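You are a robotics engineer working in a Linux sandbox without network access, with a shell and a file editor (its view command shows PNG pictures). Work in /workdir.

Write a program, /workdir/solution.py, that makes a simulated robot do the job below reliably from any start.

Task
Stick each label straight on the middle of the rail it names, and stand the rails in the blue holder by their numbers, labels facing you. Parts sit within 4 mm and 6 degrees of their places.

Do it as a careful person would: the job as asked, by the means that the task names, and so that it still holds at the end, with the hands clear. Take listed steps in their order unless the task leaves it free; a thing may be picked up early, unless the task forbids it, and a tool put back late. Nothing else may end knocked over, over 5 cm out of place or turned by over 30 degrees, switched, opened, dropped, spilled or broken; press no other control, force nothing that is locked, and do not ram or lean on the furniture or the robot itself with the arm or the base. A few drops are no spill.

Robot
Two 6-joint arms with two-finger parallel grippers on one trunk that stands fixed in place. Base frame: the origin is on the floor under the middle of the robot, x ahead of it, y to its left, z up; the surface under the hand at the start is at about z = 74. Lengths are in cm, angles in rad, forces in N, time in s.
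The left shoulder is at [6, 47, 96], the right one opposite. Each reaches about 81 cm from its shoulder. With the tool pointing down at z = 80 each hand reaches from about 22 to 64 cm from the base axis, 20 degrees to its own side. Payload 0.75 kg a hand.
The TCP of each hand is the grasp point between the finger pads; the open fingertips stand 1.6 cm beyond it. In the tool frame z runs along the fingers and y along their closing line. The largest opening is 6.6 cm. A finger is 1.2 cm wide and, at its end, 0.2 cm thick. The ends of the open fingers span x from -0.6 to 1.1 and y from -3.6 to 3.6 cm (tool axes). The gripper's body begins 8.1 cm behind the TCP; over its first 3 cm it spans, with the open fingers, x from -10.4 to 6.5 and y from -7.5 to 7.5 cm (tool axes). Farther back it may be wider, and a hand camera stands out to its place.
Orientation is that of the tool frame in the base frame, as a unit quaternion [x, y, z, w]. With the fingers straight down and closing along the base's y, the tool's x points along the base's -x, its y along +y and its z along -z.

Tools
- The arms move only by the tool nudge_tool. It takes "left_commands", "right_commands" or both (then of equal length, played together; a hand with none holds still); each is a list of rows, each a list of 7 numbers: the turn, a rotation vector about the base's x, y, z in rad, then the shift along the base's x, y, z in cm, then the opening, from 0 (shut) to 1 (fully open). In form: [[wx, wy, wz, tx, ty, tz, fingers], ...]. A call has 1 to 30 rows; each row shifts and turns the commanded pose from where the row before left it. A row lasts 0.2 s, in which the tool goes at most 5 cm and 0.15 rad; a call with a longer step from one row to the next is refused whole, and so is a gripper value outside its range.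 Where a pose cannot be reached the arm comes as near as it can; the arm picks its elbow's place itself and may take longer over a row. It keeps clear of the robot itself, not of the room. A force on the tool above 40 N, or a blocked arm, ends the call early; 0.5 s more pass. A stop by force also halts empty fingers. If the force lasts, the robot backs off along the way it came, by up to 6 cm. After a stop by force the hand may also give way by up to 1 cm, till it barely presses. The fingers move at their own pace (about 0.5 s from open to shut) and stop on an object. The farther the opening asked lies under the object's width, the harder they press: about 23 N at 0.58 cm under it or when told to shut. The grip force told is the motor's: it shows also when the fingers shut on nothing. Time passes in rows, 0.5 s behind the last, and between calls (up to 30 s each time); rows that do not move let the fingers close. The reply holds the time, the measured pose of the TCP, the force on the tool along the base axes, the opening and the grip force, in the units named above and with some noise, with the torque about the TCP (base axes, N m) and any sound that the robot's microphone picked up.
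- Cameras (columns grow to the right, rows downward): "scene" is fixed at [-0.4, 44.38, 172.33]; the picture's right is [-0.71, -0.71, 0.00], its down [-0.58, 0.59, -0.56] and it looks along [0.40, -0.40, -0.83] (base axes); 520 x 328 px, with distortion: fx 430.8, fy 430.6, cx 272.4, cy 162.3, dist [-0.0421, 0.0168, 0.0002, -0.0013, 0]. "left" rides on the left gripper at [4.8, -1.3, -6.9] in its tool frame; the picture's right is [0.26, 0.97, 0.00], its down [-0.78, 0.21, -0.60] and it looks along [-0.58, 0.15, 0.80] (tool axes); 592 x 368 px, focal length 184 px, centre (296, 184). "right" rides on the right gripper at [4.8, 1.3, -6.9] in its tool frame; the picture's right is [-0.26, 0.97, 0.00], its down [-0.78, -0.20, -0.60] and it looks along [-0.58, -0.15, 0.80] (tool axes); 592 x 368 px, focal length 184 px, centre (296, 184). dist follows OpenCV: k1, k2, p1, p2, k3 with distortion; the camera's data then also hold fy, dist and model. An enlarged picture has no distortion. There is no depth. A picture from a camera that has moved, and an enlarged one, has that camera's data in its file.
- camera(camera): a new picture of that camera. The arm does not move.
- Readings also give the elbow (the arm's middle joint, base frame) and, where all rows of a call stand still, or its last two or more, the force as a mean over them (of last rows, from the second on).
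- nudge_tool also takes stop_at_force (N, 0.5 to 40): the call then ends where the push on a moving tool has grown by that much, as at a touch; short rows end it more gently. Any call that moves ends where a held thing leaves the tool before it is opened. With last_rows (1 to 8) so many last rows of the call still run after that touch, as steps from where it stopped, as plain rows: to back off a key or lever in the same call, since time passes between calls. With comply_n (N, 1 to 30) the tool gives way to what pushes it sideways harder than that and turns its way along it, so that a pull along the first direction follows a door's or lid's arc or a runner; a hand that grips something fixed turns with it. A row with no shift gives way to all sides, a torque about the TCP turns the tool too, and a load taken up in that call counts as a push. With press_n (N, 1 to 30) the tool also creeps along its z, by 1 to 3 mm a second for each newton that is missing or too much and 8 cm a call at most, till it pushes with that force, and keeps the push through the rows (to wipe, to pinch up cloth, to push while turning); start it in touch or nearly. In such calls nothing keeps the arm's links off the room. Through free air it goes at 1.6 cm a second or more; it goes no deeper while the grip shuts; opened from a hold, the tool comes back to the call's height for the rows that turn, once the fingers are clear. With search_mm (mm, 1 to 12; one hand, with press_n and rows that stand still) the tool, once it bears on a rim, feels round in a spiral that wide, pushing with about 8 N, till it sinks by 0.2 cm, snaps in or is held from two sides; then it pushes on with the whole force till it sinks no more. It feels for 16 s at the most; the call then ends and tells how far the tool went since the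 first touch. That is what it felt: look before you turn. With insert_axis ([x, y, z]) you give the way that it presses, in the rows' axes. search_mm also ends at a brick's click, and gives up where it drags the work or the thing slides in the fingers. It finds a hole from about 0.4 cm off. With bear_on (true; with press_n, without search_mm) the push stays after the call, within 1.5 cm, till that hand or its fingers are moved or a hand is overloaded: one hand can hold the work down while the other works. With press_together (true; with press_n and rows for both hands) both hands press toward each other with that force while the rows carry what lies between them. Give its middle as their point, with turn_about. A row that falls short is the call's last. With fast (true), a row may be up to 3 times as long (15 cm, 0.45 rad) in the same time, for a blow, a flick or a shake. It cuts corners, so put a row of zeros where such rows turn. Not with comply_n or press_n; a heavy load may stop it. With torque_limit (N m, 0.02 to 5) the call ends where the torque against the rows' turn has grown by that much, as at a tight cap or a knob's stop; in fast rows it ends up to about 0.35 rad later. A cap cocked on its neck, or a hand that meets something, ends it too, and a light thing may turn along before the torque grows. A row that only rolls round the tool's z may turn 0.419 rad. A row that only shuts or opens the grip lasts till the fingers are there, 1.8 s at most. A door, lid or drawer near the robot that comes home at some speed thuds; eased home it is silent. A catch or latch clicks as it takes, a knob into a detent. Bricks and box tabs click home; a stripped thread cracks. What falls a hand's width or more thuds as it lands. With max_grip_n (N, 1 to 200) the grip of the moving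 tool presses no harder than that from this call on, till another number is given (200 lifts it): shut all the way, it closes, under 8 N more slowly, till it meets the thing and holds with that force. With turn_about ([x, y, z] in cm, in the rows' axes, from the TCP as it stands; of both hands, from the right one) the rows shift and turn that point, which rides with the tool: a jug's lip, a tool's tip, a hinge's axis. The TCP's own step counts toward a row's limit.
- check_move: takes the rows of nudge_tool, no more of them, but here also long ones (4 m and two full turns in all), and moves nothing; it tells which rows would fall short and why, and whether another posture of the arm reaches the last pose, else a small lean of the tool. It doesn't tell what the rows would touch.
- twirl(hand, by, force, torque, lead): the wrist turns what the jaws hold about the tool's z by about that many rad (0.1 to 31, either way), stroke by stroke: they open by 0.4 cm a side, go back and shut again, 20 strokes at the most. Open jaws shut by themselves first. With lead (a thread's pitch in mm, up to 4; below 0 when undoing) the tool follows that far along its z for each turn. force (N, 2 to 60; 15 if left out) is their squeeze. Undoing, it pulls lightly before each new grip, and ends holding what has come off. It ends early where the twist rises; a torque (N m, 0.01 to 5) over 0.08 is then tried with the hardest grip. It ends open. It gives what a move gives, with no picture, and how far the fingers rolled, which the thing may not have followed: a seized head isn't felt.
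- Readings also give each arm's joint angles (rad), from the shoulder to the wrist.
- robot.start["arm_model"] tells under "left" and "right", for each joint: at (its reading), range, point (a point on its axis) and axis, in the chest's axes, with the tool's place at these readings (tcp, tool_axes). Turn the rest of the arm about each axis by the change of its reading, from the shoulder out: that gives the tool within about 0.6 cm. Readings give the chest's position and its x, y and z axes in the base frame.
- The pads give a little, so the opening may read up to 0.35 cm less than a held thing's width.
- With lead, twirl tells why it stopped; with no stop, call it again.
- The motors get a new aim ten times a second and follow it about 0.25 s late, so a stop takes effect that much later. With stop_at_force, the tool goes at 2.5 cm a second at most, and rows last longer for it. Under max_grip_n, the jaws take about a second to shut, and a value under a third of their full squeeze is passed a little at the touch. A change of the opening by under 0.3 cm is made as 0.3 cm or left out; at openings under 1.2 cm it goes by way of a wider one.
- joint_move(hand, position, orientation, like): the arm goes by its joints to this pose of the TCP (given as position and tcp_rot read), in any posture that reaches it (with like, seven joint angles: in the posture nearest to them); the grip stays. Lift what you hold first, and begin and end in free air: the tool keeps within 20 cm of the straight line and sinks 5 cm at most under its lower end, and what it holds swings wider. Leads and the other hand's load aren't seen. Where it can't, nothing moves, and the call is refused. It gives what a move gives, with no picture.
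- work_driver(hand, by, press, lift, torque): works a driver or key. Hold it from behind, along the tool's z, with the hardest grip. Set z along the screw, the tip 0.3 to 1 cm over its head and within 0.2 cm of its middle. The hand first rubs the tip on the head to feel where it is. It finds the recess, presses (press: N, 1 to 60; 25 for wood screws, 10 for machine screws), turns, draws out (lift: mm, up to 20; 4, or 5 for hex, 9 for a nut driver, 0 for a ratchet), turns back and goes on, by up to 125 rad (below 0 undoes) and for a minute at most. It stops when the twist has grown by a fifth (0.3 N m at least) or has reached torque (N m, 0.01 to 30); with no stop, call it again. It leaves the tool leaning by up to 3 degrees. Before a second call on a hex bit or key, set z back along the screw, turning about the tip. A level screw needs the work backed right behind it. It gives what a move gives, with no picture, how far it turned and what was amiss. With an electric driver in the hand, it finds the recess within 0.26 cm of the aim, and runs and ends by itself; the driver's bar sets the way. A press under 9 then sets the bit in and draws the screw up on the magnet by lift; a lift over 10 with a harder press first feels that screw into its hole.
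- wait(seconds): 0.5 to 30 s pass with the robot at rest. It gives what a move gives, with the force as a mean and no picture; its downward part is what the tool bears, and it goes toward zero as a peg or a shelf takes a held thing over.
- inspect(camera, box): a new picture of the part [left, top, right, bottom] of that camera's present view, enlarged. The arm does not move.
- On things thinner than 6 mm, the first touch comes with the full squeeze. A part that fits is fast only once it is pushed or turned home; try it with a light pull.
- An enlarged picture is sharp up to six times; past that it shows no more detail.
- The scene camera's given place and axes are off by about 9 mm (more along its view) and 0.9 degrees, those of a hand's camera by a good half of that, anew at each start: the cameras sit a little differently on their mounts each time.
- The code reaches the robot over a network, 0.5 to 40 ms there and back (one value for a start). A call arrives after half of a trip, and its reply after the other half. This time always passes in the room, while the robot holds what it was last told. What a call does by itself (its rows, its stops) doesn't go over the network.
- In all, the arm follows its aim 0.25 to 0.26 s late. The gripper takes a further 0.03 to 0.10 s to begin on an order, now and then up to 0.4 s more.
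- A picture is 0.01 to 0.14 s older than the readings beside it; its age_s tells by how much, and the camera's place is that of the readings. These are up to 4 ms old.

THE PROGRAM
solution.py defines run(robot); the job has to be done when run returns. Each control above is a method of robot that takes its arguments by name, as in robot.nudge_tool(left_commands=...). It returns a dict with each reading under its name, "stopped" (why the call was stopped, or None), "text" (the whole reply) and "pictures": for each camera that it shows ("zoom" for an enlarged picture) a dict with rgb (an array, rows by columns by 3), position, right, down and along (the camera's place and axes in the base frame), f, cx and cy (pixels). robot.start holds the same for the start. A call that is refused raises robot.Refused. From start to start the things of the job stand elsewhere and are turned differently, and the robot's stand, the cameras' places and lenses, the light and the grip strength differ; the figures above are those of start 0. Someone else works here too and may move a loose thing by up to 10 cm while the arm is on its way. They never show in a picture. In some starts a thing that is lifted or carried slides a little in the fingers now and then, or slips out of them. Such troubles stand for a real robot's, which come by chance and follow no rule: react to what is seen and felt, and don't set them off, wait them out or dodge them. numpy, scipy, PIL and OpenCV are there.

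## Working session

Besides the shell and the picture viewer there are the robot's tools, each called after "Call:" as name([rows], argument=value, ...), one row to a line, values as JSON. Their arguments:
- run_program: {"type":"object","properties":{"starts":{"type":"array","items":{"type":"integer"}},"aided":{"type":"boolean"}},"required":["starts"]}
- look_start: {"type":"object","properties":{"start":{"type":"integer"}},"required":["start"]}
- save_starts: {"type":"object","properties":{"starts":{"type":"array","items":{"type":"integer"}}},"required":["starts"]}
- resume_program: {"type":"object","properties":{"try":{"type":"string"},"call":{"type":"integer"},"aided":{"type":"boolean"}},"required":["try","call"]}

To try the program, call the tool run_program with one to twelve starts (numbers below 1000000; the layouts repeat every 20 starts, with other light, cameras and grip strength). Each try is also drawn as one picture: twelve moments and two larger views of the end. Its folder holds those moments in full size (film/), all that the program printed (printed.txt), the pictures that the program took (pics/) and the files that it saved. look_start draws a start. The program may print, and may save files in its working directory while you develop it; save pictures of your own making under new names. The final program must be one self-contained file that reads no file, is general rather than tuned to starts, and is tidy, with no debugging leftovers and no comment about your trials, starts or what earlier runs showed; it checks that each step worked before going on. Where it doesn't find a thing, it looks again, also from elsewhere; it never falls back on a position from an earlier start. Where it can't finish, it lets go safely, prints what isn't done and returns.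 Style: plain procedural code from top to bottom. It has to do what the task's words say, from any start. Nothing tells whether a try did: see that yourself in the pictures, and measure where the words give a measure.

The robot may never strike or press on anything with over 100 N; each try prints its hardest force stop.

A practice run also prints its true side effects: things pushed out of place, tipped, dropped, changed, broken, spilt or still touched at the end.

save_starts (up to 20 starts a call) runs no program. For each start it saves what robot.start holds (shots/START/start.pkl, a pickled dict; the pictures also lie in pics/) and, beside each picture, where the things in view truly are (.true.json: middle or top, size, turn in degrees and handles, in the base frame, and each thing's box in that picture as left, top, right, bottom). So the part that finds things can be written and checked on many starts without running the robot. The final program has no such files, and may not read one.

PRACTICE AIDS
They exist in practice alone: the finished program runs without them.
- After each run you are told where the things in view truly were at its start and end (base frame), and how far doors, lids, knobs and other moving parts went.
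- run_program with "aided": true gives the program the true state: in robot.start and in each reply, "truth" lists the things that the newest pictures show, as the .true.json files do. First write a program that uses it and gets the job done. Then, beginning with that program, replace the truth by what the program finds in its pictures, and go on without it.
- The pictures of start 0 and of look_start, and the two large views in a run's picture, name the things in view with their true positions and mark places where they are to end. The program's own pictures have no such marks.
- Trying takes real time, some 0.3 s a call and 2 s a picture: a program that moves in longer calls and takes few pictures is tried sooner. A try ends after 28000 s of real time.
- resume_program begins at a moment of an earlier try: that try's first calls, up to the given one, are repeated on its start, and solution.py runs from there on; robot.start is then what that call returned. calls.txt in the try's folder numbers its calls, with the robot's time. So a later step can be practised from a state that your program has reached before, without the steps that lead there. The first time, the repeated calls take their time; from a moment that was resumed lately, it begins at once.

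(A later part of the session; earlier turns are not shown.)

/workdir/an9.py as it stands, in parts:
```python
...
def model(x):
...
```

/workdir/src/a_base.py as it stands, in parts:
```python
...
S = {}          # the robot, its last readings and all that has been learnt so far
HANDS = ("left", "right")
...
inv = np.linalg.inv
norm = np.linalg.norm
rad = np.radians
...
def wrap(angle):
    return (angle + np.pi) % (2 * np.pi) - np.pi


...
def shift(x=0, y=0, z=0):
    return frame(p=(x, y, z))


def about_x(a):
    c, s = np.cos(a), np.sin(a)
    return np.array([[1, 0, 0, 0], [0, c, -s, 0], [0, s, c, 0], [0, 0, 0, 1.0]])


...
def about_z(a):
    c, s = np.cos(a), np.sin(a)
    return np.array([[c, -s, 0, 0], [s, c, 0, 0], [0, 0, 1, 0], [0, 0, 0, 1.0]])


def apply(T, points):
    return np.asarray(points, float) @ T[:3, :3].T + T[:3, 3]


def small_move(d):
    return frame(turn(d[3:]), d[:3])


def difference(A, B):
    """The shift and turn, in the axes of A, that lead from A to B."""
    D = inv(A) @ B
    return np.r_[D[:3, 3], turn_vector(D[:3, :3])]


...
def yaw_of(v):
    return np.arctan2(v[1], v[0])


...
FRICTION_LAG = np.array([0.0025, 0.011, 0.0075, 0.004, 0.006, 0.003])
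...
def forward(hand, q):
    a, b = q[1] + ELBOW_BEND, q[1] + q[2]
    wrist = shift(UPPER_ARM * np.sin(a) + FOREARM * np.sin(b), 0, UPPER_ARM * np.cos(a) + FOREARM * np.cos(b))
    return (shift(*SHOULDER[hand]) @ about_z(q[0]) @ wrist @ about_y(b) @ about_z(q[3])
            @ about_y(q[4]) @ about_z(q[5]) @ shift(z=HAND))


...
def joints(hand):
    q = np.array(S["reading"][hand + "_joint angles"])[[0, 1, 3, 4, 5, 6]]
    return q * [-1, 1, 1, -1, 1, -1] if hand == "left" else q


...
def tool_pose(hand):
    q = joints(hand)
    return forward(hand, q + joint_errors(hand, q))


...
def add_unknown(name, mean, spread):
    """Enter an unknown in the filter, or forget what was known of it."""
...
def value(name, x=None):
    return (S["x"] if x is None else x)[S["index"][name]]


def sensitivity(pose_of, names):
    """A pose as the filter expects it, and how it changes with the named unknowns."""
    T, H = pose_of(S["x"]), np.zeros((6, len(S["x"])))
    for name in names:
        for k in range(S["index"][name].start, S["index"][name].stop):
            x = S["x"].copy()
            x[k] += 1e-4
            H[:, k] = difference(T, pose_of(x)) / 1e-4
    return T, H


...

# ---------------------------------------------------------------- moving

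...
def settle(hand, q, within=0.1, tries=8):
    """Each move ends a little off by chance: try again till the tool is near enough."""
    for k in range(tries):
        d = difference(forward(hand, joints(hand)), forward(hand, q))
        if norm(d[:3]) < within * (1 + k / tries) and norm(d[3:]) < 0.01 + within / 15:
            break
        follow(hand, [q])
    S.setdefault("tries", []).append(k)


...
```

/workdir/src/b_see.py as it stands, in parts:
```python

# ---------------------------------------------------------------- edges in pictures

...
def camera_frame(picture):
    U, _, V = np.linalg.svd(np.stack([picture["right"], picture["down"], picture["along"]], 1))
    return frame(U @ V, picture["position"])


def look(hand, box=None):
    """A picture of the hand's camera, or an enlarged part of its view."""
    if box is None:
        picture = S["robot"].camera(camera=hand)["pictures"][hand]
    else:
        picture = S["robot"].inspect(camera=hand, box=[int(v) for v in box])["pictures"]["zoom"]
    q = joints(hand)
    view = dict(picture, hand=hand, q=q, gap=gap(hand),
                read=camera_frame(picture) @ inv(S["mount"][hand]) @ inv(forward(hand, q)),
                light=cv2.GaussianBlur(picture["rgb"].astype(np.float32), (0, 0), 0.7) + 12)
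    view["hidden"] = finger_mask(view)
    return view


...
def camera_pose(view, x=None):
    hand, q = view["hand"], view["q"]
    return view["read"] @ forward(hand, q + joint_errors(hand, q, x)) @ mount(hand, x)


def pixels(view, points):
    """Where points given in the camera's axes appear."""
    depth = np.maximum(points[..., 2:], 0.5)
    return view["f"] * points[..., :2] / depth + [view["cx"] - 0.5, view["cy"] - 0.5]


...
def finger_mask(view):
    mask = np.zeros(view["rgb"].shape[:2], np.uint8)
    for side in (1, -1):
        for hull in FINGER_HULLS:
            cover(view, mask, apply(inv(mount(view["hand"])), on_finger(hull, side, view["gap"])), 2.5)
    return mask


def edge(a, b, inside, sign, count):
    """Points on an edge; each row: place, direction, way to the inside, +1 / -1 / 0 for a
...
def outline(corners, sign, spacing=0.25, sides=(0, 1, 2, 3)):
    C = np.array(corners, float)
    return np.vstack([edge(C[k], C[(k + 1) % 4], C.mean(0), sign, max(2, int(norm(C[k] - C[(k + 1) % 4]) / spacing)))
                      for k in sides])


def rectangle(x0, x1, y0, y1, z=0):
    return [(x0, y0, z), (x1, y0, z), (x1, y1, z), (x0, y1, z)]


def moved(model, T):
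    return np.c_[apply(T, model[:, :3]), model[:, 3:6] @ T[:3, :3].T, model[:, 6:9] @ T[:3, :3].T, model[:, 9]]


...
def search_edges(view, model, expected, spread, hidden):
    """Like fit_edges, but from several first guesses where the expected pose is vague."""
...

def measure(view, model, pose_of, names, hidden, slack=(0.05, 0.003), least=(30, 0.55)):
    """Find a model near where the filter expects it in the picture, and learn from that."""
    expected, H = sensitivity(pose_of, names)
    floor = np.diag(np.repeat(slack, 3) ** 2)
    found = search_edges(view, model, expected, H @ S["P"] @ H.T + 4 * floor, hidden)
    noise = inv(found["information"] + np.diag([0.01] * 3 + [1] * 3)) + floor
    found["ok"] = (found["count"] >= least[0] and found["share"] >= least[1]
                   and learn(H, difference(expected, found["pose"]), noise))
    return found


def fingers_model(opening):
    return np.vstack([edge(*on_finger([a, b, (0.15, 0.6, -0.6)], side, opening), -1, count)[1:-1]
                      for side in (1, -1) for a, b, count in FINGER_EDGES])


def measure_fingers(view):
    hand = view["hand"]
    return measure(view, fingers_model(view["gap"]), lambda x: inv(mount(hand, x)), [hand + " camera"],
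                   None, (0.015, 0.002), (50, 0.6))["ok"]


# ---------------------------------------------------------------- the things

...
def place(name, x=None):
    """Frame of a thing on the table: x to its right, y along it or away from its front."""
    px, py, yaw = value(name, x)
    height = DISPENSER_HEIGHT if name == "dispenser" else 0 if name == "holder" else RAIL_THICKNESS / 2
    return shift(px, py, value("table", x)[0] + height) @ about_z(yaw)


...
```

View /workdir/v/m1.png

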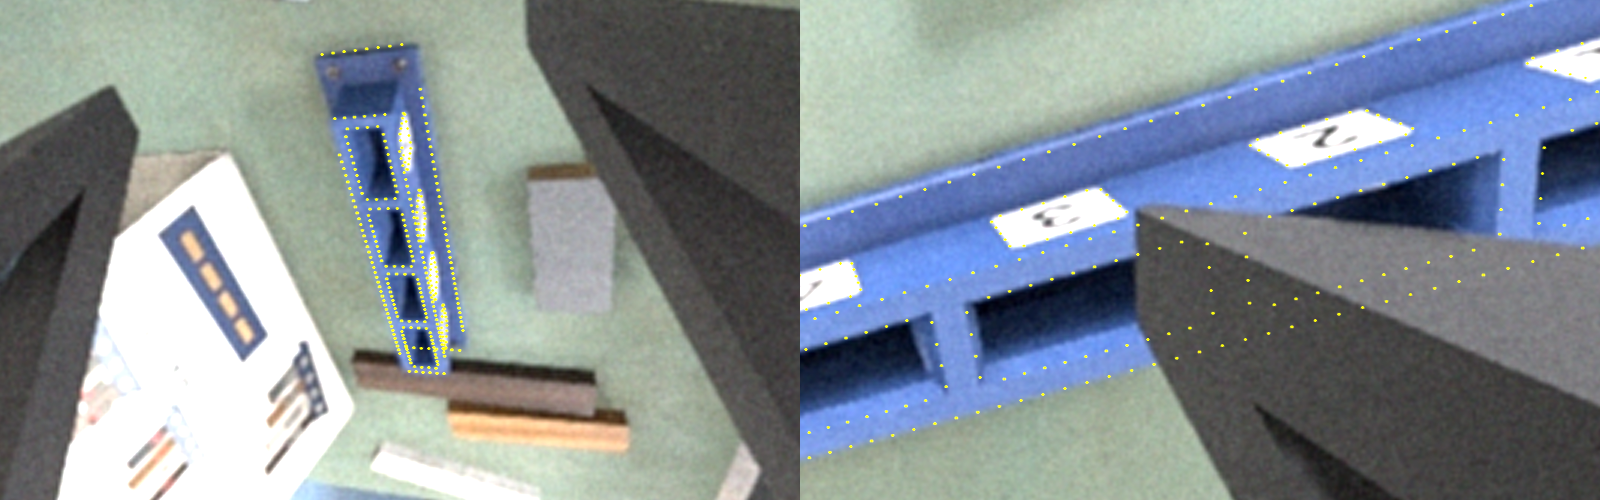

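```bash
cd /workdir; cp -r src src_old; python3 - <<'EOF'
a=open('src/a_base.py').read()
i=a.index('def sensitivity('); j=a.index('# ---------------------------------------------------------------- moving')
a=a[:i]+'''def sensitivity(pose_of, names, x):
    """The pose that the state x stands for, and how it changes with the named unknowns."""
    T, H = pose_of(x), np.zeros((6, len(x)))
    for name in names:
        for k in range(S["index"][name].start, S["index"][name].stop):
            nudged = x.copy()
            nudged[k] += 1e-4
            H[:, k] = difference(T, pose_of(nudged)) / 1e-4
    return T, H


def learn(pose_of, names, seen, noise):
    """An iterated Kalman update from a seen pose; one too far from the expected is left out."""
    x = S["x"]
    for _ in range(3):
        expected, H = sensitivity(pose_of, names, x)
        residual = difference(expected, seen) + H @ (x - S["x"])
        weight = inv(H @ S["P"] @ H.T + noise)
        gain = S["P"] @ H.T @ weight
        x = S["x"] + gain @ residual
    if not residual @ weight @ residual < 45:
        return False
    P = S["P"] - gain @ H @ S["P"]
    S["x"], S["P"] = x, (P + P.T) / 2
    return True


'''+a[j:]
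a=a.replace('''    S.setdefault("tries", []).append(k)\n''','')
open('src/a_base.py','w').write(a)

b=open('src/b_see.py').read()
i=b.index('def measure(view'); j=b.index('def fingers_model')
b=b[:i]+'''def measure(view, model, pose_of, names, hidden, slack=(0.05, 0.003), least=(30, 0.55), accept=None):
    """Find a model near where the filter expects it in the picture, and learn from that."""
    if len(model) < least[0]:
        return False
    expected, H = sensitivity(pose_of, names, S["x"])
    floor = np.diag(np.repeat(slack, 3) ** 2)
    fit = search_edges(view, model, expected, H @ S["P"] @ H.T + 4 * floor, hidden)
    fit["noise"] = inv(fit["information"] + np.diag([0.01] * 3 + [1] * 3)) + floor
    ok = (fit["count"] >= least[0] and fit["share"] >= least[1] and (accept is None or accept(fit))
          and learn(pose_of, names, fit["pose"], fit["noise"]))
    note(view, model, fit, names, ok)  # DEV
    return ok


'''+b[j:b.index('# ---------------------------------------------------------------- the things')]
b=b.replace('''None, (0.015, 0.002), (50, 0.6))["ok"]''','''None, (0.015, 0.002), (50, 0.6))''')
b=b.replace('''    view["hidden"] = finger_mask(view)
    return view''','''    view["hidden"] = finger_mask(view)
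    log_view(view)  # DEV
    return view''')
open('src/b_see.py','w').write(b.rstrip()+'\n')
EOF
cat > src/c_things.py <<'EOF'


# ---------------------------------------------------------------- the things

RAIL_LENGTH = {"grey": 15.0, "oak": 18.0, "white": 21.0, "walnut": 24.0}
RAIL_WIDTH, RAIL_THICKNESS = 5.5, 1.8
LABEL_PITCH, DISPENSER_HEIGHT = 6.0, 7.55
POCKET_PITCH, HOLDER_HEIGHT, POCKET_FLOOR = 7.17, 4.8, 0.8
SWATCH = (-0.07, 1.75, 1.07, 2.78)
LABEL_MODEL = np.vstack([outline(rectangle(-2, 2, -3, 3), 1), outline(rectangle(*SWATCH), -1)])
ON_FACE = shift(z=RAIL_THICKNESS / 2)
PLATFORM = (shift(-15, 0, 80.5), np.array([33.0, 60.0, 3.0]))       # the robot's own


def place(name, x=None):
    """Frame of a thing on the table: x to its right, y along it or away from its front."""
    px, py, yaw = value(name, x)
    height = DISPENSER_HEIGHT if name == "dispenser" else 0 if name == "holder" else RAIL_THICKNESS / 2
    return shift(px, py, value("table", x)[0] + height) @ about_z(yaw)


def set_place(name, T, spread=(0.3, 0.3, 0.02)):
    add_unknown(name, [T[0, 3], T[1, 3], yaw_of(T[:2, 0])], spread)
    S["where"][name] = "table"


def label_slot(k):
    return shift((k - 1.5) * LABEL_PITCH)


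def pocket(number, x=None):
    return place("holder", x) @ shift((number - 2.5) * POCKET_PITCH, 0, POCKET_FLOOR)


def standing(name, x=None):
    """Frame of a rail that stands in its pocket with the label to the front."""
    return pocket(S["number"][name], x) @ shift(z=RAIL_LENGTH[name] / 2) @ about_x(np.pi / 2)


def in_hand(x=None):
    return S["grasp"] @ small_move(value("slip", x))


def pose(name):
    where = S["where"][name]
    return place(name) if where == "table" else standing(name) if where == "holder" else tool_pose(where) @ in_hand()


def shape(name):
    """The boxes that make up a thing: middle and half sizes."""
    if name == "holder":
        return [(shift(z=2.4), np.array([14.75, 2.0, 2.4])), (shift(z=0.4), np.array([17.2, 3.3, 0.4]))]
    if name == "dispenser":
        return [(shift(0, 4.15, -3.8), np.array([12.5, 4.75, 3.75]))]
    return [(np.eye(4), np.array([RAIL_WIDTH, RAIL_LENGTH[name], RAIL_THICKNESS]) / 2)]


def boxes(but=()):
    return [PLATFORM] + [(pose(name) @ B, half) for name in S["where"] if name not in but for B, half in shape(name)]


def corners(half):
    return np.array([(a, b, c) for a in (1, -1) for b in (1, -1) for c in (1, -1)]) * half


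def blocked(eye, points, obstacles, grow):
    """Which points are hidden from the eye by one of the boxes."""
    hit = np.zeros(points.shape[:-1], bool)
    for B, half in obstacles:
        start = apply(inv(B), eye)
        way = apply(inv(B), points) - start + 1e-9
        near, far = (-np.sign(way) * (half + grow) - start) / way, (np.sign(way) * (half + grow) - start) / way
        hit |= np.maximum(near.max(-1), 0) < np.minimum(far.min(-1), 1)
    return hit


def model_of(name):
    """All the edges of a thing."""
    if name == "dispenser":
        parts = [outline(rectangle(-11.95, 11.95, -0.6, 8.38), 1, 0.4, (1, 2, 3))]
        parts += [moved(LABEL_MODEL, label_slot(k)) for k in S["slots"]]
    elif name == "holder":
        parts = [outline(rectangle(-14.73, 14.73, -2, 2, HOLDER_HEIGHT), 0, 0.5, (1, 2, 3)),
                 outline(rectangle(-17.2, 17.2, -3.3, 3.3, POCKET_FLOOR), 0, 0.8)]
        for k in range(4):
            middle = shift((k - 1.5) * POCKET_PITCH)
            parts += [moved(outline(rectangle(-3.11, 3.11, -1.21, 1.21, HOLDER_HEIGHT), -1, 0.35), middle),
                      moved(outline(rectangle(-1.53, 1.53, 1.12, 3.97, 2.0), 1), middle @ about_x(np.pi / 2))]
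    else:
        ends = corners(shape(name)[0][1])
        parts = [edge(a, b, np.zeros(3), 0, int(norm(a - b) * (2.5 if a[1] != b[1] else 4)))[1:-1]
                 for a in ends for b in ends if (a != b).sum() == 1 and (a >= b).all()]
        if name in S["on rail"]:
            parts.append(moved(label_model(name), S["on rail"][name]))
    return np.vstack(parts)


def label_model(name):
    """A label's edges; on the white rail only the swatch stands out."""
    return outline(rectangle(*SWATCH), -1, 0.12) if name == "white" else LABEL_MODEL


def in_sight(view, name, T, model):
    """The part of a thing's model that nothing hides when the thing is at T."""
    eye, points = camera_pose(view)[:3, 3], apply(T, model[:, :3])
    own = [(T @ B, half) for B, half in shape(name)]
    return model[~blocked(eye, points, own, -0.04) & ~blocked(eye, points, boxes([name]), 0.15)]


# ---------------------------------------------------------------- finding things by colour

# lightness, warmth and greenness (logarithms of colour ratios) less those of the table, and their spreads
COLOURS = {"table": ((-0.05, 0, 0), (0.4, 0.1, 0.03)), "walnut": ((-0.45, 0.25, -0.14), (0.25, 0.09, 0.04)),
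           "white": ((0.62, 0, -0.095), (0.18, 0.12, 0.035)), "oak": ((0.06, 0.59, -0.055), (0.3, 0.12, 0.04)),
           "grey": ((-0.1, -0.045, -0.1), (0.22, 0.08, 0.03)), "holder": ((-0.3, -0.95, -0.17), (0.5, 0.22, 0.07))}
KINDS = list(COLOURS) + ["other", "unseen"]
CELL = 0.5
GRID = np.stack(np.meshgrid(np.arange(0, 90, CELL), np.arange(-90, 70, CELL)), -1)


def tones(light):
    r, g, b = np.moveaxis(np.log(light - 8), -1, 0)
    return np.stack([(r + g + b) / 3, r - b, g - (r + b) / 2], -1)


def kinds(view):
    """For each pixel, the index in KINDS of what it looks like."""
    if "kinds" not in view:
        c = tones(cv2.GaussianBlur(view["light"], (0, 0), 1))
        green = (c[..., 2] > 0.055) & (np.abs(c[..., 1] - 0.1) < 0.3) & (view["hidden"] == 0)
        if green.mean() > 0.04:
            S["table tones"][view["hand"]] = np.median(c[green], axis=0)
        c = c - S["table tones"][view["hand"]]
        unlike = [norm((c - mean) / spread, axis=2) for mean, spread in COLOURS.values()]
        view["kinds"] = np.argmin(unlike + [np.full(green.shape, 2.7)], axis=0).astype(np.uint8)
        view["kinds"][view["hidden"] > 0] = KINDS.index("unseen")
    return view["kinds"]


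def kinds_at(view, points):
    """The kinds that are seen at points given in the camera's axes."""
    uv = pixels(view, points).astype(np.float32)
    uv[points[..., 2] < 1] = -9
    return cv2.remap(kinds(view), uv[..., 0], uv[..., 1], cv2.INTER_NEAREST, borderValue=KINDS.index("unseen"))


def from_above(view, height, but):
    """The picture's kinds laid on a level plane over the table."""
    points = np.dstack([GRID, np.full(GRID.shape[:2], value("table")[0] + height)])
    C = camera_pose(view)
    plan = kinds_at(view, apply(inv(C), points))
    slanting = norm(points - C[:3, 3], axis=2) > 2.2 * (C[2, 3] - points[0, 0, 2])
    plan[slanting | blocked(C[:3, 3], points, boxes(but), 0)] = KINDS.index("unseen")
    return plan


def spot(view, name):
    """Where in the picture a patch of the thing's colour and size lies; None if nowhere."""
    if name == "holder":
        kind, height, inner, outer = "holder", 3.0, (14.5, 1.8), (19.0, 5.0)
    elif name == "dispenser":
        kind, height, inner, outer = "white", DISPENSER_HEIGHT, (11.6, 4.2), (12.6, 5.1)
    else:
        half = shape(name)[0][1][:2]
        kind, height, inner, outer = name, RAIL_THICKNESS, half - 0.3, half + 0.7
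    plan = from_above(view, height, [name])
    alike = (plan == KINDS.index(kind)).astype(np.float32)
    inside = 2 * alike - (plan != KINDS.index("unseen"))
    around = (plan == KINDS.index("table")) - alike
    if alike.sum() * CELL ** 2 < 1.5 * inner[0] * inner[1]:
        return None
    steps = np.arange(-44, 45) * CELL
    square, best = np.stack(np.meshgrid(steps, steps), -1), (1.0, None)
    for yaw in rad(np.arange(-180, 0, 4)):
        local = np.abs(square @ about_z(yaw)[:2, :2])
        body, ring = (local < inner).all(2), (local < np.add(outer, 1.5)).all(2) & (local > outer).any(2)
        if name in RAIL_LENGTH:
            body &= (local > (2.3, 3.3)).any(2)
        score = cv2.filter2D(inside, -1, body / body.sum()) + cv2.filter2D(around, -1, ring / ring.sum())
        if score.max() > best[0]:
            best = score.max(), shift(*GRID.reshape(-1, 2)[score.argmax()]) @ about_z(yaw)
    if best[1] is None:
        return None
    return best[1] @ (shift(y=-3.7) if name == "dispenser" else np.eye(4))


def looks_like(view, name, T):
    """Whether a rail at T, in the camera's axes, would lie on pixels of its colour."""
    if name not in RAIL_LENGTH:
        return True
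    along = np.linspace(3.8, RAIL_LENGTH[name] / 2 - 0.5, 8)
    seen = kinds_at(view, apply(T @ ON_FACE, [[(x, y, 0) for x in (-2, 0, 2)] for y in np.r_[along, -along]]))
    return (seen == KINDS.index(name)).sum() > 0.5 * (seen != KINDS.index("unseen")).sum()


def refine(view, name, accept=None):
    """Measure a thing near its known place."""
    hand = view["hand"]
    return measure(view, in_sight(view, name, place(name), model_of(name)),
                   lambda x: inv(camera_pose(view, x)) @ place(name, x), [hand, hand + " camera", name, "table"],
                   view["hidden"], least=(60, 0.62),
                   accept=accept or (lambda fit: looks_like(view, name, fit["pose"])))


def discover(view, name):
    """Look for a thing anywhere in the picture; if it is there, forget where it was."""
    guess = spot(view, name)
    if guess is None:
        return False
    before = S["x"].copy(), S["P"].copy(), dict(S["index"]), dict(S["where"])
    fits = []
    for half_turn in (0, np.pi) if name in S["on rail"] else (0,):
        set_place(name, guess @ about_z(half_turn), (0.7, 0.7, 0.04))
        refine(view, name, lambda fit: fits.append(fit))
    if fits:
        fit, hand = max(fits, key=lambda f: f["count"]), view["hand"]
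        set_place(name, camera_pose(view) @ fit["pose"], (5, 5, 0.3))
        if fit["share"] > 0.7 and learn(lambda x: inv(camera_pose(view, x)) @ place(name, x),
                                        [hand, hand + " camera", name, "table"], fit["pose"], fit["noise"]):
            return True
    S["x"], S["P"], S["index"], S["where"] = before
    return False


def find(view, name):
    return (S["where"].get(name) == "table" and refine(view, name)) or discover(view, name)


def begin(robot):
    S.clear()
    S.update({"robot": robot, "reading": robot.start, "x": np.zeros(0), "P": np.zeros((0, 0)), "slots": [0, 1, 2, 3]})
    S.update({key: {} for key in ("index", "grip", "lag", "lead", "mount", "where", "on rail", "table tones")})
    add_unknown("table", [74.0], [0.15])
    for hand in HANDS:
        S["grip"][hand], S["lag"][hand], S["lead"][hand] = 1.0, FRICTION_LAG.copy(), np.zeros(6)
        S["mount"][hand] = inv(forward(hand, joints(hand))) @ camera_frame(robot.start["pictures"][hand])
        S["table tones"][hand] = np.array([4.7, 0.1, 0.1])
        add_unknown(hand, np.zeros(8), [0.008, 0.012, 0.012, 0.03, 0.025, 0.05, 0.004, 0.006])
        add_unknown(hand + " camera", np.zeros(6), [0.3, 0.3, 0.7, 0.008, 0.008, 0.008])
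EOF
cat > src/dev.py <<'EOF'


# ---- development helpers
import pickle
np.set_printoptions(precision=3,suppress=True,linewidth=170)
VIEWS={}; NOTES=[]; DEV=dict(n=0,tag='',save=True)
def log_view(v):
    DEV['n']+=1; v['name']=n=f"{DEV['n']:03d}{DEV['tag']}"; v['x']=S['x'].copy(); v['index']=dict(S['index']); VIEWS[n]=v
def note(v,model,fit,names,ok):
    what=[n for n in names if n not in HANDS and 'camera' not in n and n!='table'] or ['fingers']
    NOTES.append(f"{v.get('name')} {'+'.join(what)} {'ok' if ok else 'NO'} {fit['count']} {fit['share']:.2f}")
    v.setdefault('marks',[]).append((pixels(v,apply(fit['pose'],model[:,:3])),fit['good'],fit['seen'],ok))
def drawn(v):
    im=v['rgb'][...,::-1].copy()
    for uv,good,seen,ok in v.get('marks',[]):
        for j,u in enumerate(uv):
            col=((0,255,0) if ok else (0,255,255)) if good[j] else (0,0,255) if seen[j] else (255,0,0)
            if np.abs(u).max()<3000: cv2.circle(im,tuple(int(x) for x in u*16),10,col,-1,cv2.LINE_AA,4)
    return im
def proj(pic,P):
    d=np.atleast_2d(P)-pic['position']; z=d@pic['along']
    return np.stack([pic['f']*(d@pic['right'])/z+pic['cx'],pic['f']*(d@pic['down'])/z+pic['cy']],-1)
def zoom_scene(n,P,half=28):
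    u,v=proj(S['robot'].start['pictures']['scene'],P)[0]; r=S['robot'].inspect(camera='scene',box=[int(b) for b in [max(0,u-half*1.58),max(0,v-half),min(520,u+half*1.58),min(328,v+half)]])
    cv2.imwrite(n+'.png',r['pictures']['zoom']['rgb'][...,::-1]); return r
def truth(name,r=None):
    for t in (r or S['robot'].wait(seconds=.5)).get('truth',[]):
        if t['name']==name: return t
def dump():
    pickle.dump({k:v for k,v in S.items() if k not in('robot','views')},open('state.pkl','wb'))
    pickle.dump({n:{k:a for k,a in v.items() if k not in('light','kinds','marks')} for n,v in VIEWS.items()},open('views.pkl','wb'))
    for n,v in VIEWS.items(): cv2.imwrite(n+'.jpg',drawn(v),[cv2.IMWRITE_JPEG_QUALITY,92])
    open('notes.txt','w').write('\n'.join(NOTES)+'\n')
EOF
cat > off.py <<'EOF'
import glob,sys,pickle,time
exec(''.join(open(f).read() for f in sorted(glob.glob('/workdir/src/[a-z]_*.py'))+['/workdir/src/dev.py']))
def load(run):
    S.clear(); S.update(pickle.load(open(f'/workdir/runs/{run}/state.pkl','rb')))
    V=pickle.load(open(f'/workdir/runs/{run}/views.pkl','rb'))
    for k,v in V.items(): v['light']=cv2.GaussianBlur(v['rgb'].astype(np.float32),(0,0),.7)+12; v['name']=k
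    return V
def montage(ims,cols,scale=1,out='v/m1.png'):
    ims=[cv2.resize(i,None,fx=scale,fy=scale,interpolation=cv2.INTER_AREA) for i in ims]; h=max(i.shape[0] for i in ims); w=max(i.shape[1] for i in ims)
    M=np.zeros((h*((len(ims)+cols-1)//cols),w*cols,3),np.uint8)
    for k,i in enumerate(ims): M[k//cols*h:k//cols*h+i.shape[0],k%cols*w:k%cols*w+i.shape[1]]=i
    cv2.imwrite(out,M)
PAL=np.array([(60,160,60),(30,50,110),(255,255,255),(0,160,255),(130,130,130),(255,60,0),(200,0,200),(0,0,0)],np.uint8)
EOF
cat > an14.py <<'EOF'
from off import *
def survey(run,verbose=False):
    V=load(run); S.update({'where':{},'on rail':{},'slots':[0,1,2,3],'table tones':{h:np.array([4.7,.1,.1]) for h in HANDS}}); log=[]
    for h in ('right','left'):
        for k,v in V.items():
            if not k.startswith(h): continue
            if 'z' in k[-2:]: measure_fingers(v); continue
            v['hidden']=finger_mask(v); s=''
            for n in sorted(['dispenser','holder',*RAIL_LENGTH],key=lambda n:n not in S['where']):
                if n in S['where'] and refine(v,n): s+=n[0] if n!='white' else 'i'
                elif n not in S['where'] and discover(v,n): s+=(n[0] if n!='white' else 'i').upper()
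            log.append(s or '-')
    return V,log
if __name__=='__main__':
  for run in sorted(glob.glob('runs/01[78]_start*')):
    t0=time.time(); V,log=survey(run[5:]); TR=S['TR']; err=[]
    for n in RAIL_LENGTH:
        t=TR[n+' rail']; err.append(n[:3]+(' %.1f %.0f'%(norm(value(n)[:2]-t['centre'][:2]),np.degrees(wrap(2*(value(n)[2]-rad(t['yaw'])))/2)) if n in S['where'] else ' MISSING'))
    m=np.mean([TR[n+' rail label']['centre'] for n in RAIL_LENGTH],0)
    print(run[-2:],' '.join(log),'|',*err,'disp %.1f'%norm(value('dispenser')[:2]-m[:2]) if 'dispenser' in S['where'] else 'NO DISP',(value('holder')*[1,1,57.3]).round(0) if 'holder' in S['where'] else 'NO HOLDER','%.0fs'%(time.time()-t0))
EOF
python3 an14.py
```

```text
20 DHGI dhgi dhgOW dhg hoiw how dhgow ow | gre 0.5 0 oak 0.4 -0 whi 58.0 87 wal 0.4 0 disp 0.5 [ 42.  -8. -90.] 5s
21 DHGW hgw dhgwOI dhgw goiw oiw hgoiw oiw | gre 0.2 0 oak 0.3 -0 whi 0.2 -0 wal 0.7 0 disp 0.1 [ 42. -23. -90.] 6s
22 DHGW hgwI hwO dhgw ow ow hgow - | gre 0.9 -1 oak 0.9 -1 whi 62.5 -54 wal 0.9 -1 disp 1.4 [ 46. -24. -91.] 6s
23 DHGIW hgw dhgwO dhg ow how dhgow o | gre 0.1 -1 oak 0.2 0 whi 37.9 3 wal 0.2 0 disp 0.2 [ 52. -23. -91.] 4s
24 DHGI hgi dhgOW dhg ow ow hgow o | gre 0.4 -1 oak 0.3 -1 whi 58.7 -71 wal 0.4 -0 disp 0.6 [ 42. -13. -90.] 5s
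25 DHGI hgi dhgOW dg gow how dhgoiw ow | gre 0.5 1 oak 0.5 0 whi 51.6 -54 wal 0.6 0 disp 0.4 [ 42. -13. -90.] 5s
26 DHGIW hgiw dhgwO dhgw ow ow dhgow ow | gre 0.3 0 oak 0.3 0 whi 40.9 -16 wal 0.4 0 disp 0.5 [ 42. -18. -90.] 4s
27 DHGW hgwI hgwO dg gow how dhgow ow | gre 0.3 0 oak 0.3 0 whi 68.3 10 wal 0.3 -0 disp 0.5 [ 52. -23. -90.] 6s
28 DHG hgI hgOW dg gow how hgow o | gre 0.6 -1 oak 0.3 -1 whi 59.7 -18 wal 0.4 -0 disp 0.9 [ 46. -13. -91.] 6s
29 DHOW h howGI dhgw oiw oiw dhgoiw o | gre 0.2 0 oak 0.2 1 whi 0.3 1 wal 0.2 -0 disp 0.3 [ 42. -28. -90.] 6s
30 DHGOIW hgoiw dhgoi hw dhg gow dhgow dhgoiw hw w | gre 0.3 1 oak 0.2 -0 whi 52.8 -46 wal 0.3 0 disp 0.4 [ 42. -13. -90.] 5s
31 HGOW howI hgoiw hoiw hgowD goiw hgoiw hgoiw hoiw oi | gre 0.3 -0 oak 0.2 -0 whi 0.2 -1 wal 0.3 -1 disp 0.5 [ 42. -28. -90.] 6s
32 HGIW hgwO hgow howD dh goiw dhgoiw dhgow how ow | gre 0.3 -1 oak 0.2 0 whi 54.6 87 wal 0.2 -0 disp 0.4 [ 47. -13. -90.] 6s
33 HGOIW hgow hgoiw hgiwD dhg ow hgow hgow hgw ow | gre 0.6 1 oak 0.4 1 whi 48.1 -56 wal 0.6 1 disp 0.8 [ 52. -17. -90.] 6s
34 DHGW hgwOI dhgoiw dhgow dhg goiw dhgow dhgoiw hgoiw oiw | gre 0.3 0 oak 0.3 1 whi 0.4 1 wal 0.3 1 disp 0.5 [ 52. -13. -90.] 5s
35 HG hgOIW hgoiw hwD dg hgoiw dhgow dhgoiw hoiw hoiw | gre 0.4 -0 oak 0.3 0 whi 0.4 -0 wal 0.4 -1 disp 0.8 [ 52.  -8. -90.] 6s
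36 DHGO hgoI dhgoi dhgo dhg hgoiW dhgow dhgoiw hoiw oi | gre 0.5 -1 oak 0.4 -0 whi 0.4 -1 wal 0.7 -0 disp 0.6 [ 47.  -9. -91.] 6s
37 HGW hgwOI hgoiw hoiw hgwD goiw dhgoiw dhoiw hoiw oi | gre 0.4 1 oak 0.5 0 whi 0.7 0 wal 0.5 1 disp 0.6 [ 47. -23. -90.] 7s
38 HGOW howI o hoiwD g goiw dhgoiw dhgoiw hoiw oi | gre 0.3 -1 oak 0.5 -1 whi 0.7 -1 wal 0.4 -1 disp 0.5 [ 47. -23. -91.] 6s
39 DHGW hgwOI hgoiw dhoiw dg goiw hoiw hgoiw hoiw oiw | gre 0.2 -0 oak 0.2 0 whi 0.1 1 wal 0.3 1 disp 0.4 [ 52. -23. -90.] 6s
```

```bash
cd /workdir; python3 - <<'EOF'
c=open('src/c_things.py').read()
c=c.replace('''    around = (plan == KINDS.index("table")) - alike
''','''    around = (plan == KINDS.index("table")) - 3 * alike
''')
c=c.replace('''        local = np.abs(square @ about_z(yaw)[:2, :2])
        body, ring = (local < inner).all(2), (local < np.add(outer, 1.5)).all(2) & (local > outer).any(2)
        if name in RAIL_LENGTH:
            body &= (local > (2.3, 3.3)).any(2)
        score = cv2.filter2D(inside, -1, body / body.sum()) + cv2.filter2D(around, -1, ring / ring.sum())
''','''        local = square @ about_z(yaw)[:2, :2]
        off = np.abs(local)
        body, ring = (off < inner).all(2), (off < np.add(outer, 1.5)).all(2) & (off > outer).any(2)
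        if name == "dispenser":
            ring &= local[..., 1] > -inner[1]       # the labels stand out there
        elif name in S["on rail"]:
            body &= (off > (2.3, 3.3)).any(2)
        filled, framed = cv2.filter2D(inside, -1, body / body.sum()), cv2.filter2D(around, -1, ring / ring.sum())
        score = (filled + framed) * (filled > 0.55) * (framed > 0.25)
''')
open('src/c_things.py','w').write(c)
EOF
python3 an14.py | cut -c1-170
```

```text
20 DHG dhg dhgOW dhg how howI dhgoiw oiw | gre 0.5 0 oak 0.4 -0 whi 0.4 -1 wal 0.4 0 disp 0.5 [ 42.  -8. -90.] 6s
21 DHGW hgw dhgwO dhgwI gow ow hgow ow | gre 0.2 0 oak 0.3 -0 whi 65.4 -88 wal 0.7 -0 disp 0.1 [ 42. -23. -90.] 6s
22 DHG hgW hwOI dhgw oiw oiw hgoiw - | gre 0.9 -1 oak 0.8 -0 whi 0.7 0 wal 0.7 -0 disp 1.3 [ 46. -24. -91.] 6s
23 DHGW hgw dhgwO dhg owI hoiw dhgoiw o | gre 0.1 -1 oak 0.2 0 whi 0.2 -0 wal 0.2 0 disp 0.2 [ 52. -23. -91.] 6s
24 DHG hgI dhgOW dhg ow ow hgow o | gre 0.4 -1 oak 0.3 -1 whi 63.2 -71 wal 0.4 -0 disp 0.6 [ 42. -13. -90.] 5s
25 DHG hgI dhgOW dg gow how dhgow ow | gre 0.4 0 oak 0.4 0 whi 56.5 -54 wal 0.4 0 disp 0.4 [ 42. -13. -90.] 5s
26 HGW hgw hgwOI hgwD oiw oiw dhgoiw oiw | gre 0.3 0 oak 0.2 0 whi 0.2 0 wal 0.3 0 disp 0.5 [ 42. -18. -90.] 6s
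27 DHG hgW hgwOI dg goiw hoiw dhgoiw oiw | gre 0.3 0 oak 0.3 -0 whi 0.2 -0 wal 0.3 -0 disp 0.5 [ 52. -23. -90.] 6s
28 DHG hg hgOW dg gowI hoiw hgoiw o | gre 0.6 -1 oak 0.3 -1 whi 0.1 -1 wal 0.4 0 disp 0.9 [ 46. -13. -91.] 7s
29 DHOW hwI howG dhgw ow ow dhgow o | gre 0.2 1 oak 0.3 1 whi 29.2 -13 wal 0.2 0 disp 0.3 [ 42. -28. -90.] 6s
30 DHGOW hgowI dhgoi hiw dhg goiw dhgow dhgoiw hiw iw | gre 0.3 1 oak 0.2 -0 whi 0.3 0 wal 0.3 0 disp 0.4 [ 42. -13. -90.] 5s
31 DHGOW howI hgoiw hoiw dhgow goiw hgoiw hgoiw hoiw oi | gre 0.2 -0 oak 0.1 -0 whi 0.1 -0 wal 0.2 -1 disp 0.4 [ 42. -28. -90.] 5s
32 DHGW hgwOI dhgoiw dhow dh goiw dhgow dhgoiw how oiw | gre 0.3 -1 oak 0.2 0 whi 0.3 0 wal 0.2 -0 disp 0.4 [ 47. -13. -90.] 5s
33 HGOW hgowI hgoiw hgiwD dhg ow hgoiw hgoiw hgiw ow | gre 0.6 1 oak 0.4 1 whi 0.6 0 wal 0.5 1 disp 0.7 [ 52. -17. -90.] 6s
34 DHG hgOIW dhgoiw dhgow dhg goiw dhgow dhgoiw hgoiw oiw | gre 0.3 0 oak 0.3 1 whi 0.4 1 wal 1.1 1 disp 0.5 [ 52. -13. -90.] 6s
35 HG hgOIW hgoiwD dhw dg hgoiw dhgow dhgoiw hoiw hoiw | gre 0.4 -0 oak 0.3 0 whi 0.4 -0 wal 0.4 -1 disp 0.7 [ 52.  -8. -90.] 6s
36 DHGO hgoI dhgoi dhgo dhg hgoiW dhgow dhgoiw hoiw oi | gre 0.5 -1 oak 0.4 -0 whi 0.4 -1 wal 0.7 -0 disp 0.6 [ 47.  -9. -91.] 6s
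37 DHGW hgwOI hgoiw dhoiw dhgw goiw dhgoiw dhoiw hoiw oi | gre 0.4 1 oak 0.5 0 whi 0.7 0 wal 0.5 1 disp 0.6 [ 47. -23. -90.] 5s
38 HGW hwI O hiwD go goiw dhgoiw dhgoiw hoiw oi | gre 0.4 -1 oak 0.5 -1 whi 0.7 -1 wal 0.3 -1 disp 0.5 [ 47. -23. -91.] 7s
39 DHGIW hgwO hgow dhow dg gow how hgow how ow | gre 0.3 -0 oak 0.2 0 whi 25.4 77 wal 0.4 1 disp 0.4 [ 52. -23. -90.] 5s
```

```bash
cd /workdir; cat > an15.py <<'EOF'
from an14 import *
ims=[]
for run,vn in (('017_start21','right3'),('017_start24','right1'),('017_start29','right1'),('018_start39','right0'),('018_start38','right2'),('017_start22','right0')):
    V,log=survey(run); v=V[vn]; print([n for n in NOTES if n.startswith(vn)]); NOTES.clear(); ims+=[drawn(v),PAL[kinds(v)]]
montage(ims,4,.72)
EOF
python3 an15.py
```

```text
['right3 dispenser ok 449 0.85', 'right3 holder ok 100 0.85', 'right3 grey ok 157 0.87', 'right3 oak NO 0 0.00', 'right3 walnut ok 80 0.93', 'right3 white NO 182 0.96']
['right1 dispenser NO 45 1.00', 'right1 holder ok 473 0.95', 'right1 grey ok 136 0.88', 'right1 white NO 185 0.83']
['right1 dispenser NO 0 0.00', 'right1 holder ok 447 0.98', 'right1 oak NO 32 1.00', 'right1 walnut ok 136 0.64', 'right1 grey NO 114 0.69', 'right1 white NO 140 0.74']
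['right0 dispenser NO 436 0.89', 'right0 holder NO 276 0.84', 'right0 grey NO 154 0.99', 'right0 white NO 117 0.70', 'right0 walnut NO 218 0.96']
['right2 holder NO 174 0.35', 'right2 grey NO 74 0.48', 'right2 white NO 61 0.27', 'right2 walnut NO 100 0.43', 'right2 oak NO 105 0.73']
['right0 dispenser NO 405 0.78', 'right0 holder NO 341 0.86', 'right0 grey NO 129 0.83']
```

View /workdir/v/m1.png

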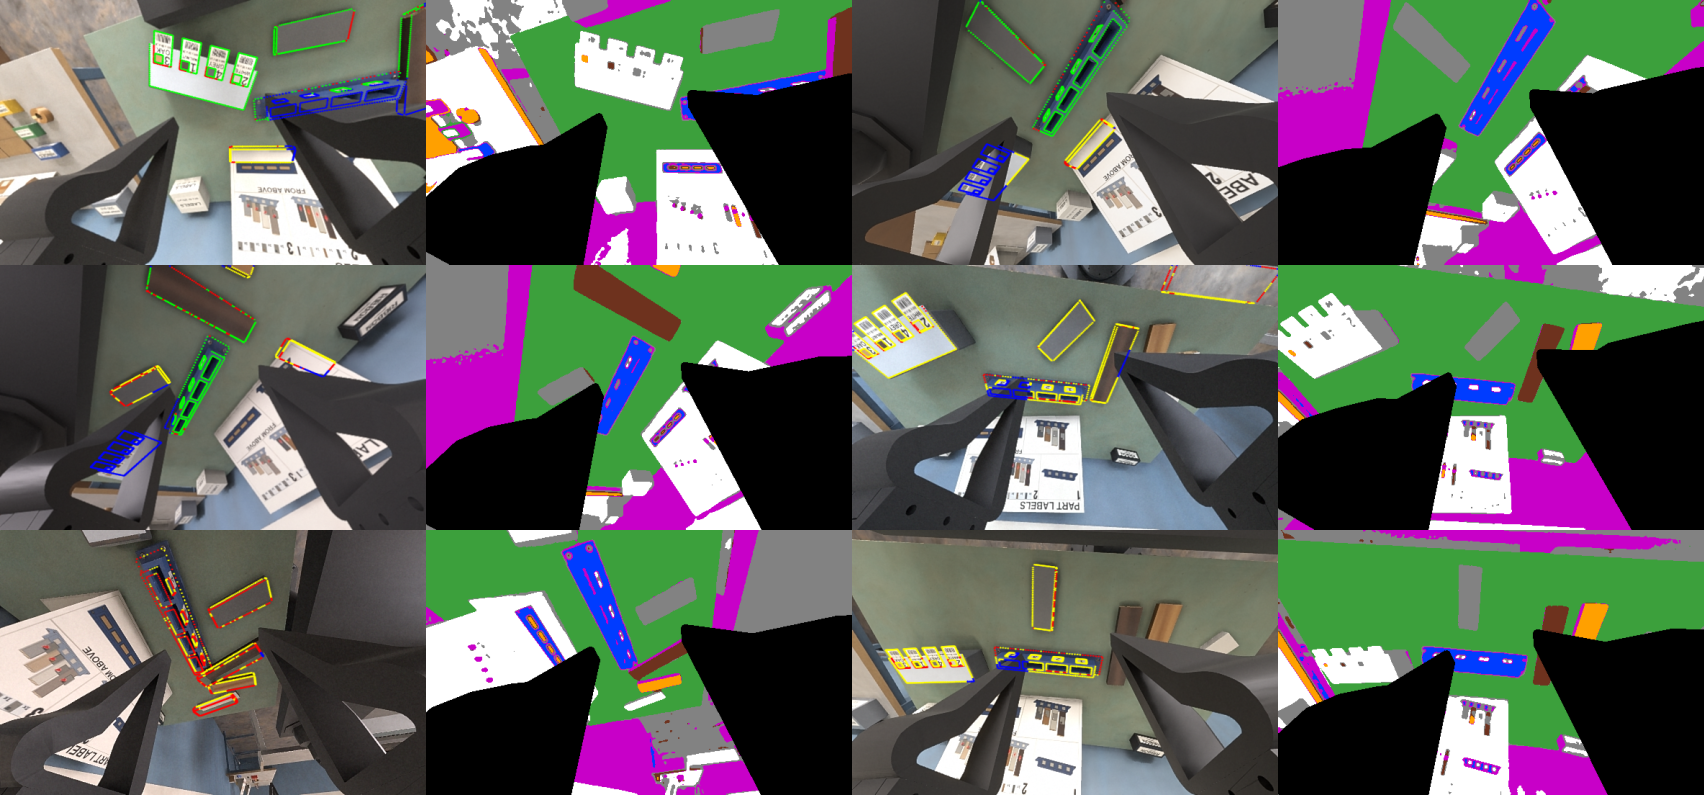

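```bash
cd /workdir; python3 - <<'EOF'
c=open('src/c_things.py').read()
c=c.replace('''    around = (plan == KINDS.index("table")) - 3 * alike
''','''    around = np.float32([{kind: -2, "table": 1, "oak": 0, "walnut": 0, "unseen": 0}.get(k, -1) for k in KINDS])[plan]
''').replace('''{kind: -2, "table": 1, "oak": 0, "walnut": 0, "unseen": 0}''','''{"table": 1, "oak": 0, "walnut": 0, "unseen": 0, kind: -2}''')
i=c.index('def discover('); j=c.index('def find(')
c=c[:i]+'''def discover(view, name):
    """Look for a thing anywhere in the picture; if it isn't where it was, forget its old place."""
    guess, hand, fits = spot(view, name), view["hand"], []
    if guess is None:
        return False
    known = S["where"].get(name) == "table"
    if known and name in RAIL_LENGTH and guess[:2, 0] @ place(name)[:2, 0] < 0:
        guess = guess @ about_z(np.pi)
    before = S["x"].copy(), S["P"].copy(), dict(S["index"]), dict(S["where"])
    for half_turn in (0, np.pi) if name in S["on rail"] else (0,):
        set_place(name, guess @ about_z(half_turn), (0.7, 0.7, 0.04))
        refine(view, name, fits.append)
    S["x"], S["P"], S["index"], S["where"] = before
    fit = max(fits, key=lambda f: f["count"], default=None)
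    if fit is None or fit["share"] < 0.7:
        return False
    finding = (lambda x: inv(camera_pose(view, x)) @ place(name, x), [hand, hand + " camera", name, "table"],
               fit["pose"], fit["noise"])
    if not (known and learn(*finding)):
        set_place(name, camera_pose(view) @ fit["pose"], (5, 5, 0.3))
        learn(*finding)
    return True


'''+c[j:]
open('src/c_things.py','w').write(c)
s=open('an14.py').read()
s=s.replace("elif n not in S['where'] and discover","elif discover")
open('an14.py','w').write(s)
EOF
python3 an14.py | cut -c1-170
```

```text
20 DHG dhg dhgW dhg hwO howI dhgoiw oiw | gre 0.5 0 oak 0.4 -0 whi 0.4 -1 wal 0.4 0 disp 0.5 [ 42.  -8. -90.] 9s
21 DHGW hgw dhgwO dhgw gowI oiw hgoiw oiw | gre 0.2 0 oak 0.3 -0 whi 0.2 -0 wal 0.7 0 disp 0.1 [ 42. -23. -90.] 8s
22 HG hgW hgwOI hgwD oiw oiw hgoiw - | gre 0.9 -0 oak 0.8 -0 whi 0.8 1 wal 0.7 -0 disp 1.4 [ 46. -24. -90.] 10s
23 DGW gwH dhgwO dhg owI hoiw dhgoiw o | gre 0.1 -1 oak 0.2 0 whi 0.2 -0 wal 0.1 0 disp 0.2 [ 52. -23. -91.] 9s
24 DHG hg dhgO dhg GoIW oiw hgoiw oI | gre 0.7 -0 oak 0.9 -1 whi 0.8 -0 wal 0.8 0 disp 0.7 [ 41. -13. -90.] 11s
25 DHG hg dhgOW dg gowI hoiw dhgoiw oiw | gre 0.3 0 oak 0.3 0 whi 0.3 -0 wal 0.3 -0 disp 0.3 [ 42. -13. -90.] 9s
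26 DHGW hgw hgwO dhgw owI oiw hgoiw oiw | gre 0.3 0 oak 0.3 0 whi 0.2 0 wal 0.4 0 disp 5.5 [ 42. -18. -90.] 10s
27 HG hgW hgwOI gD goiw hoiw dhgoiw oiw | gre 0.3 0 oak 0.3 -0 whi 0.2 -0 wal 0.3 -0 disp 0.4 [ 52. -23. -90.] 10s
28 DHG hg hgO dg goIW hoiw hgoiw o | gre 0.6 -1 oak 0.3 -1 whi 0.1 -1 wal 0.4 0 disp 0.9 [ 46. -13. -91.] 11s
29 DHOW hwI hoIwG dhgw oiw oiw dhgoiw o | gre 0.2 0 oak 0.2 1 whi 0.3 1 wal 0.2 -0 disp 0.3 [ 42. -28. -90.] 9s
30 DHGOW hgowI dhgoi hiw dhg goiw dhgow dhgoiw hiw iw | gre 0.3 1 oak 0.2 -0 whi 0.3 0 wal 0.3 0 disp 0.4 [ 42. -13. -90.] 9s
31 HGOW howI hgoiw hoiw hgowD goiw hgoiw hgoiw hoiw oi | gre 0.3 -0 oak 0.2 -0 whi 0.2 -1 wal 0.3 -1 disp 0.5 [ 42. -28. -90.] 9s
32 DHGW hgwOI dhgoiw dhow dh goiw dhgow dhgoiw how oiw | gre 0.3 -1 oak 0.2 0 whi 0.3 0 wal 0.2 -0 disp 0.4 [ 47. -13. -90.] 10s
33 HGOW hgowI hgoiw hgiwD dhg ow hgoiw hgoiw hgiw ow | gre 0.6 1 oak 0.4 1 whi 0.6 0 wal 0.5 1 disp 0.7 [ 52. -17. -90.] 10s
34 DHG hgOIW dhgoiw dhgow dhg goiw dhgow dhgoiw hgoiw oiw | gre 0.3 0 oak 0.3 0 whi 0.4 1 wal 1.1 1 disp 0.5 [ 52. -13. -90.] 8s
35 HG hgOIW hgoiwD dhw dg hgoiw dhgow dhgoiw hoiw hoiw | gre 0.4 -0 oak 0.3 0 whi 0.4 -0 wal 0.4 -1 disp 0.7 [ 52.  -8. -90.] 9s
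36 DGO goHI dhgoi dhgo dhg hgoiW dhgow dhgoiw hoiw oi | gre 0.5 -1 oak 0.4 -0 whi 0.4 -1 wal 0.7 -0 disp 0.6 [ 47.  -9. -91.] 9s
37 DHGW hgwOI hgoiw dhoiw dhgw goiw dhgoiw dhoiw hoiw oi | gre 0.4 1 oak 0.5 0 whi 0.7 0 wal 0.5 1 disp 0.6 [ 47. -23. -90.] 9s
38 HGW hwOI hgoiw hoiwD dhgoiw goiw dhgoiw dhgoiw hoiw oi | gre 0.1 -1 oak 0.4 -1 whi 0.7 -1 wal 0.3 -1 disp 0.6 [ 47. -23. -91.] 8s
39 DHGW hgwOI hgoiw dhoiw dg goiw hoiw hgoiw hoiw oiw | gre 0.2 -0 oak 0.2 0 whi 0.1 1 wal 0.3 1 disp 0.4 [ 52. -23. -90.] 10s
```

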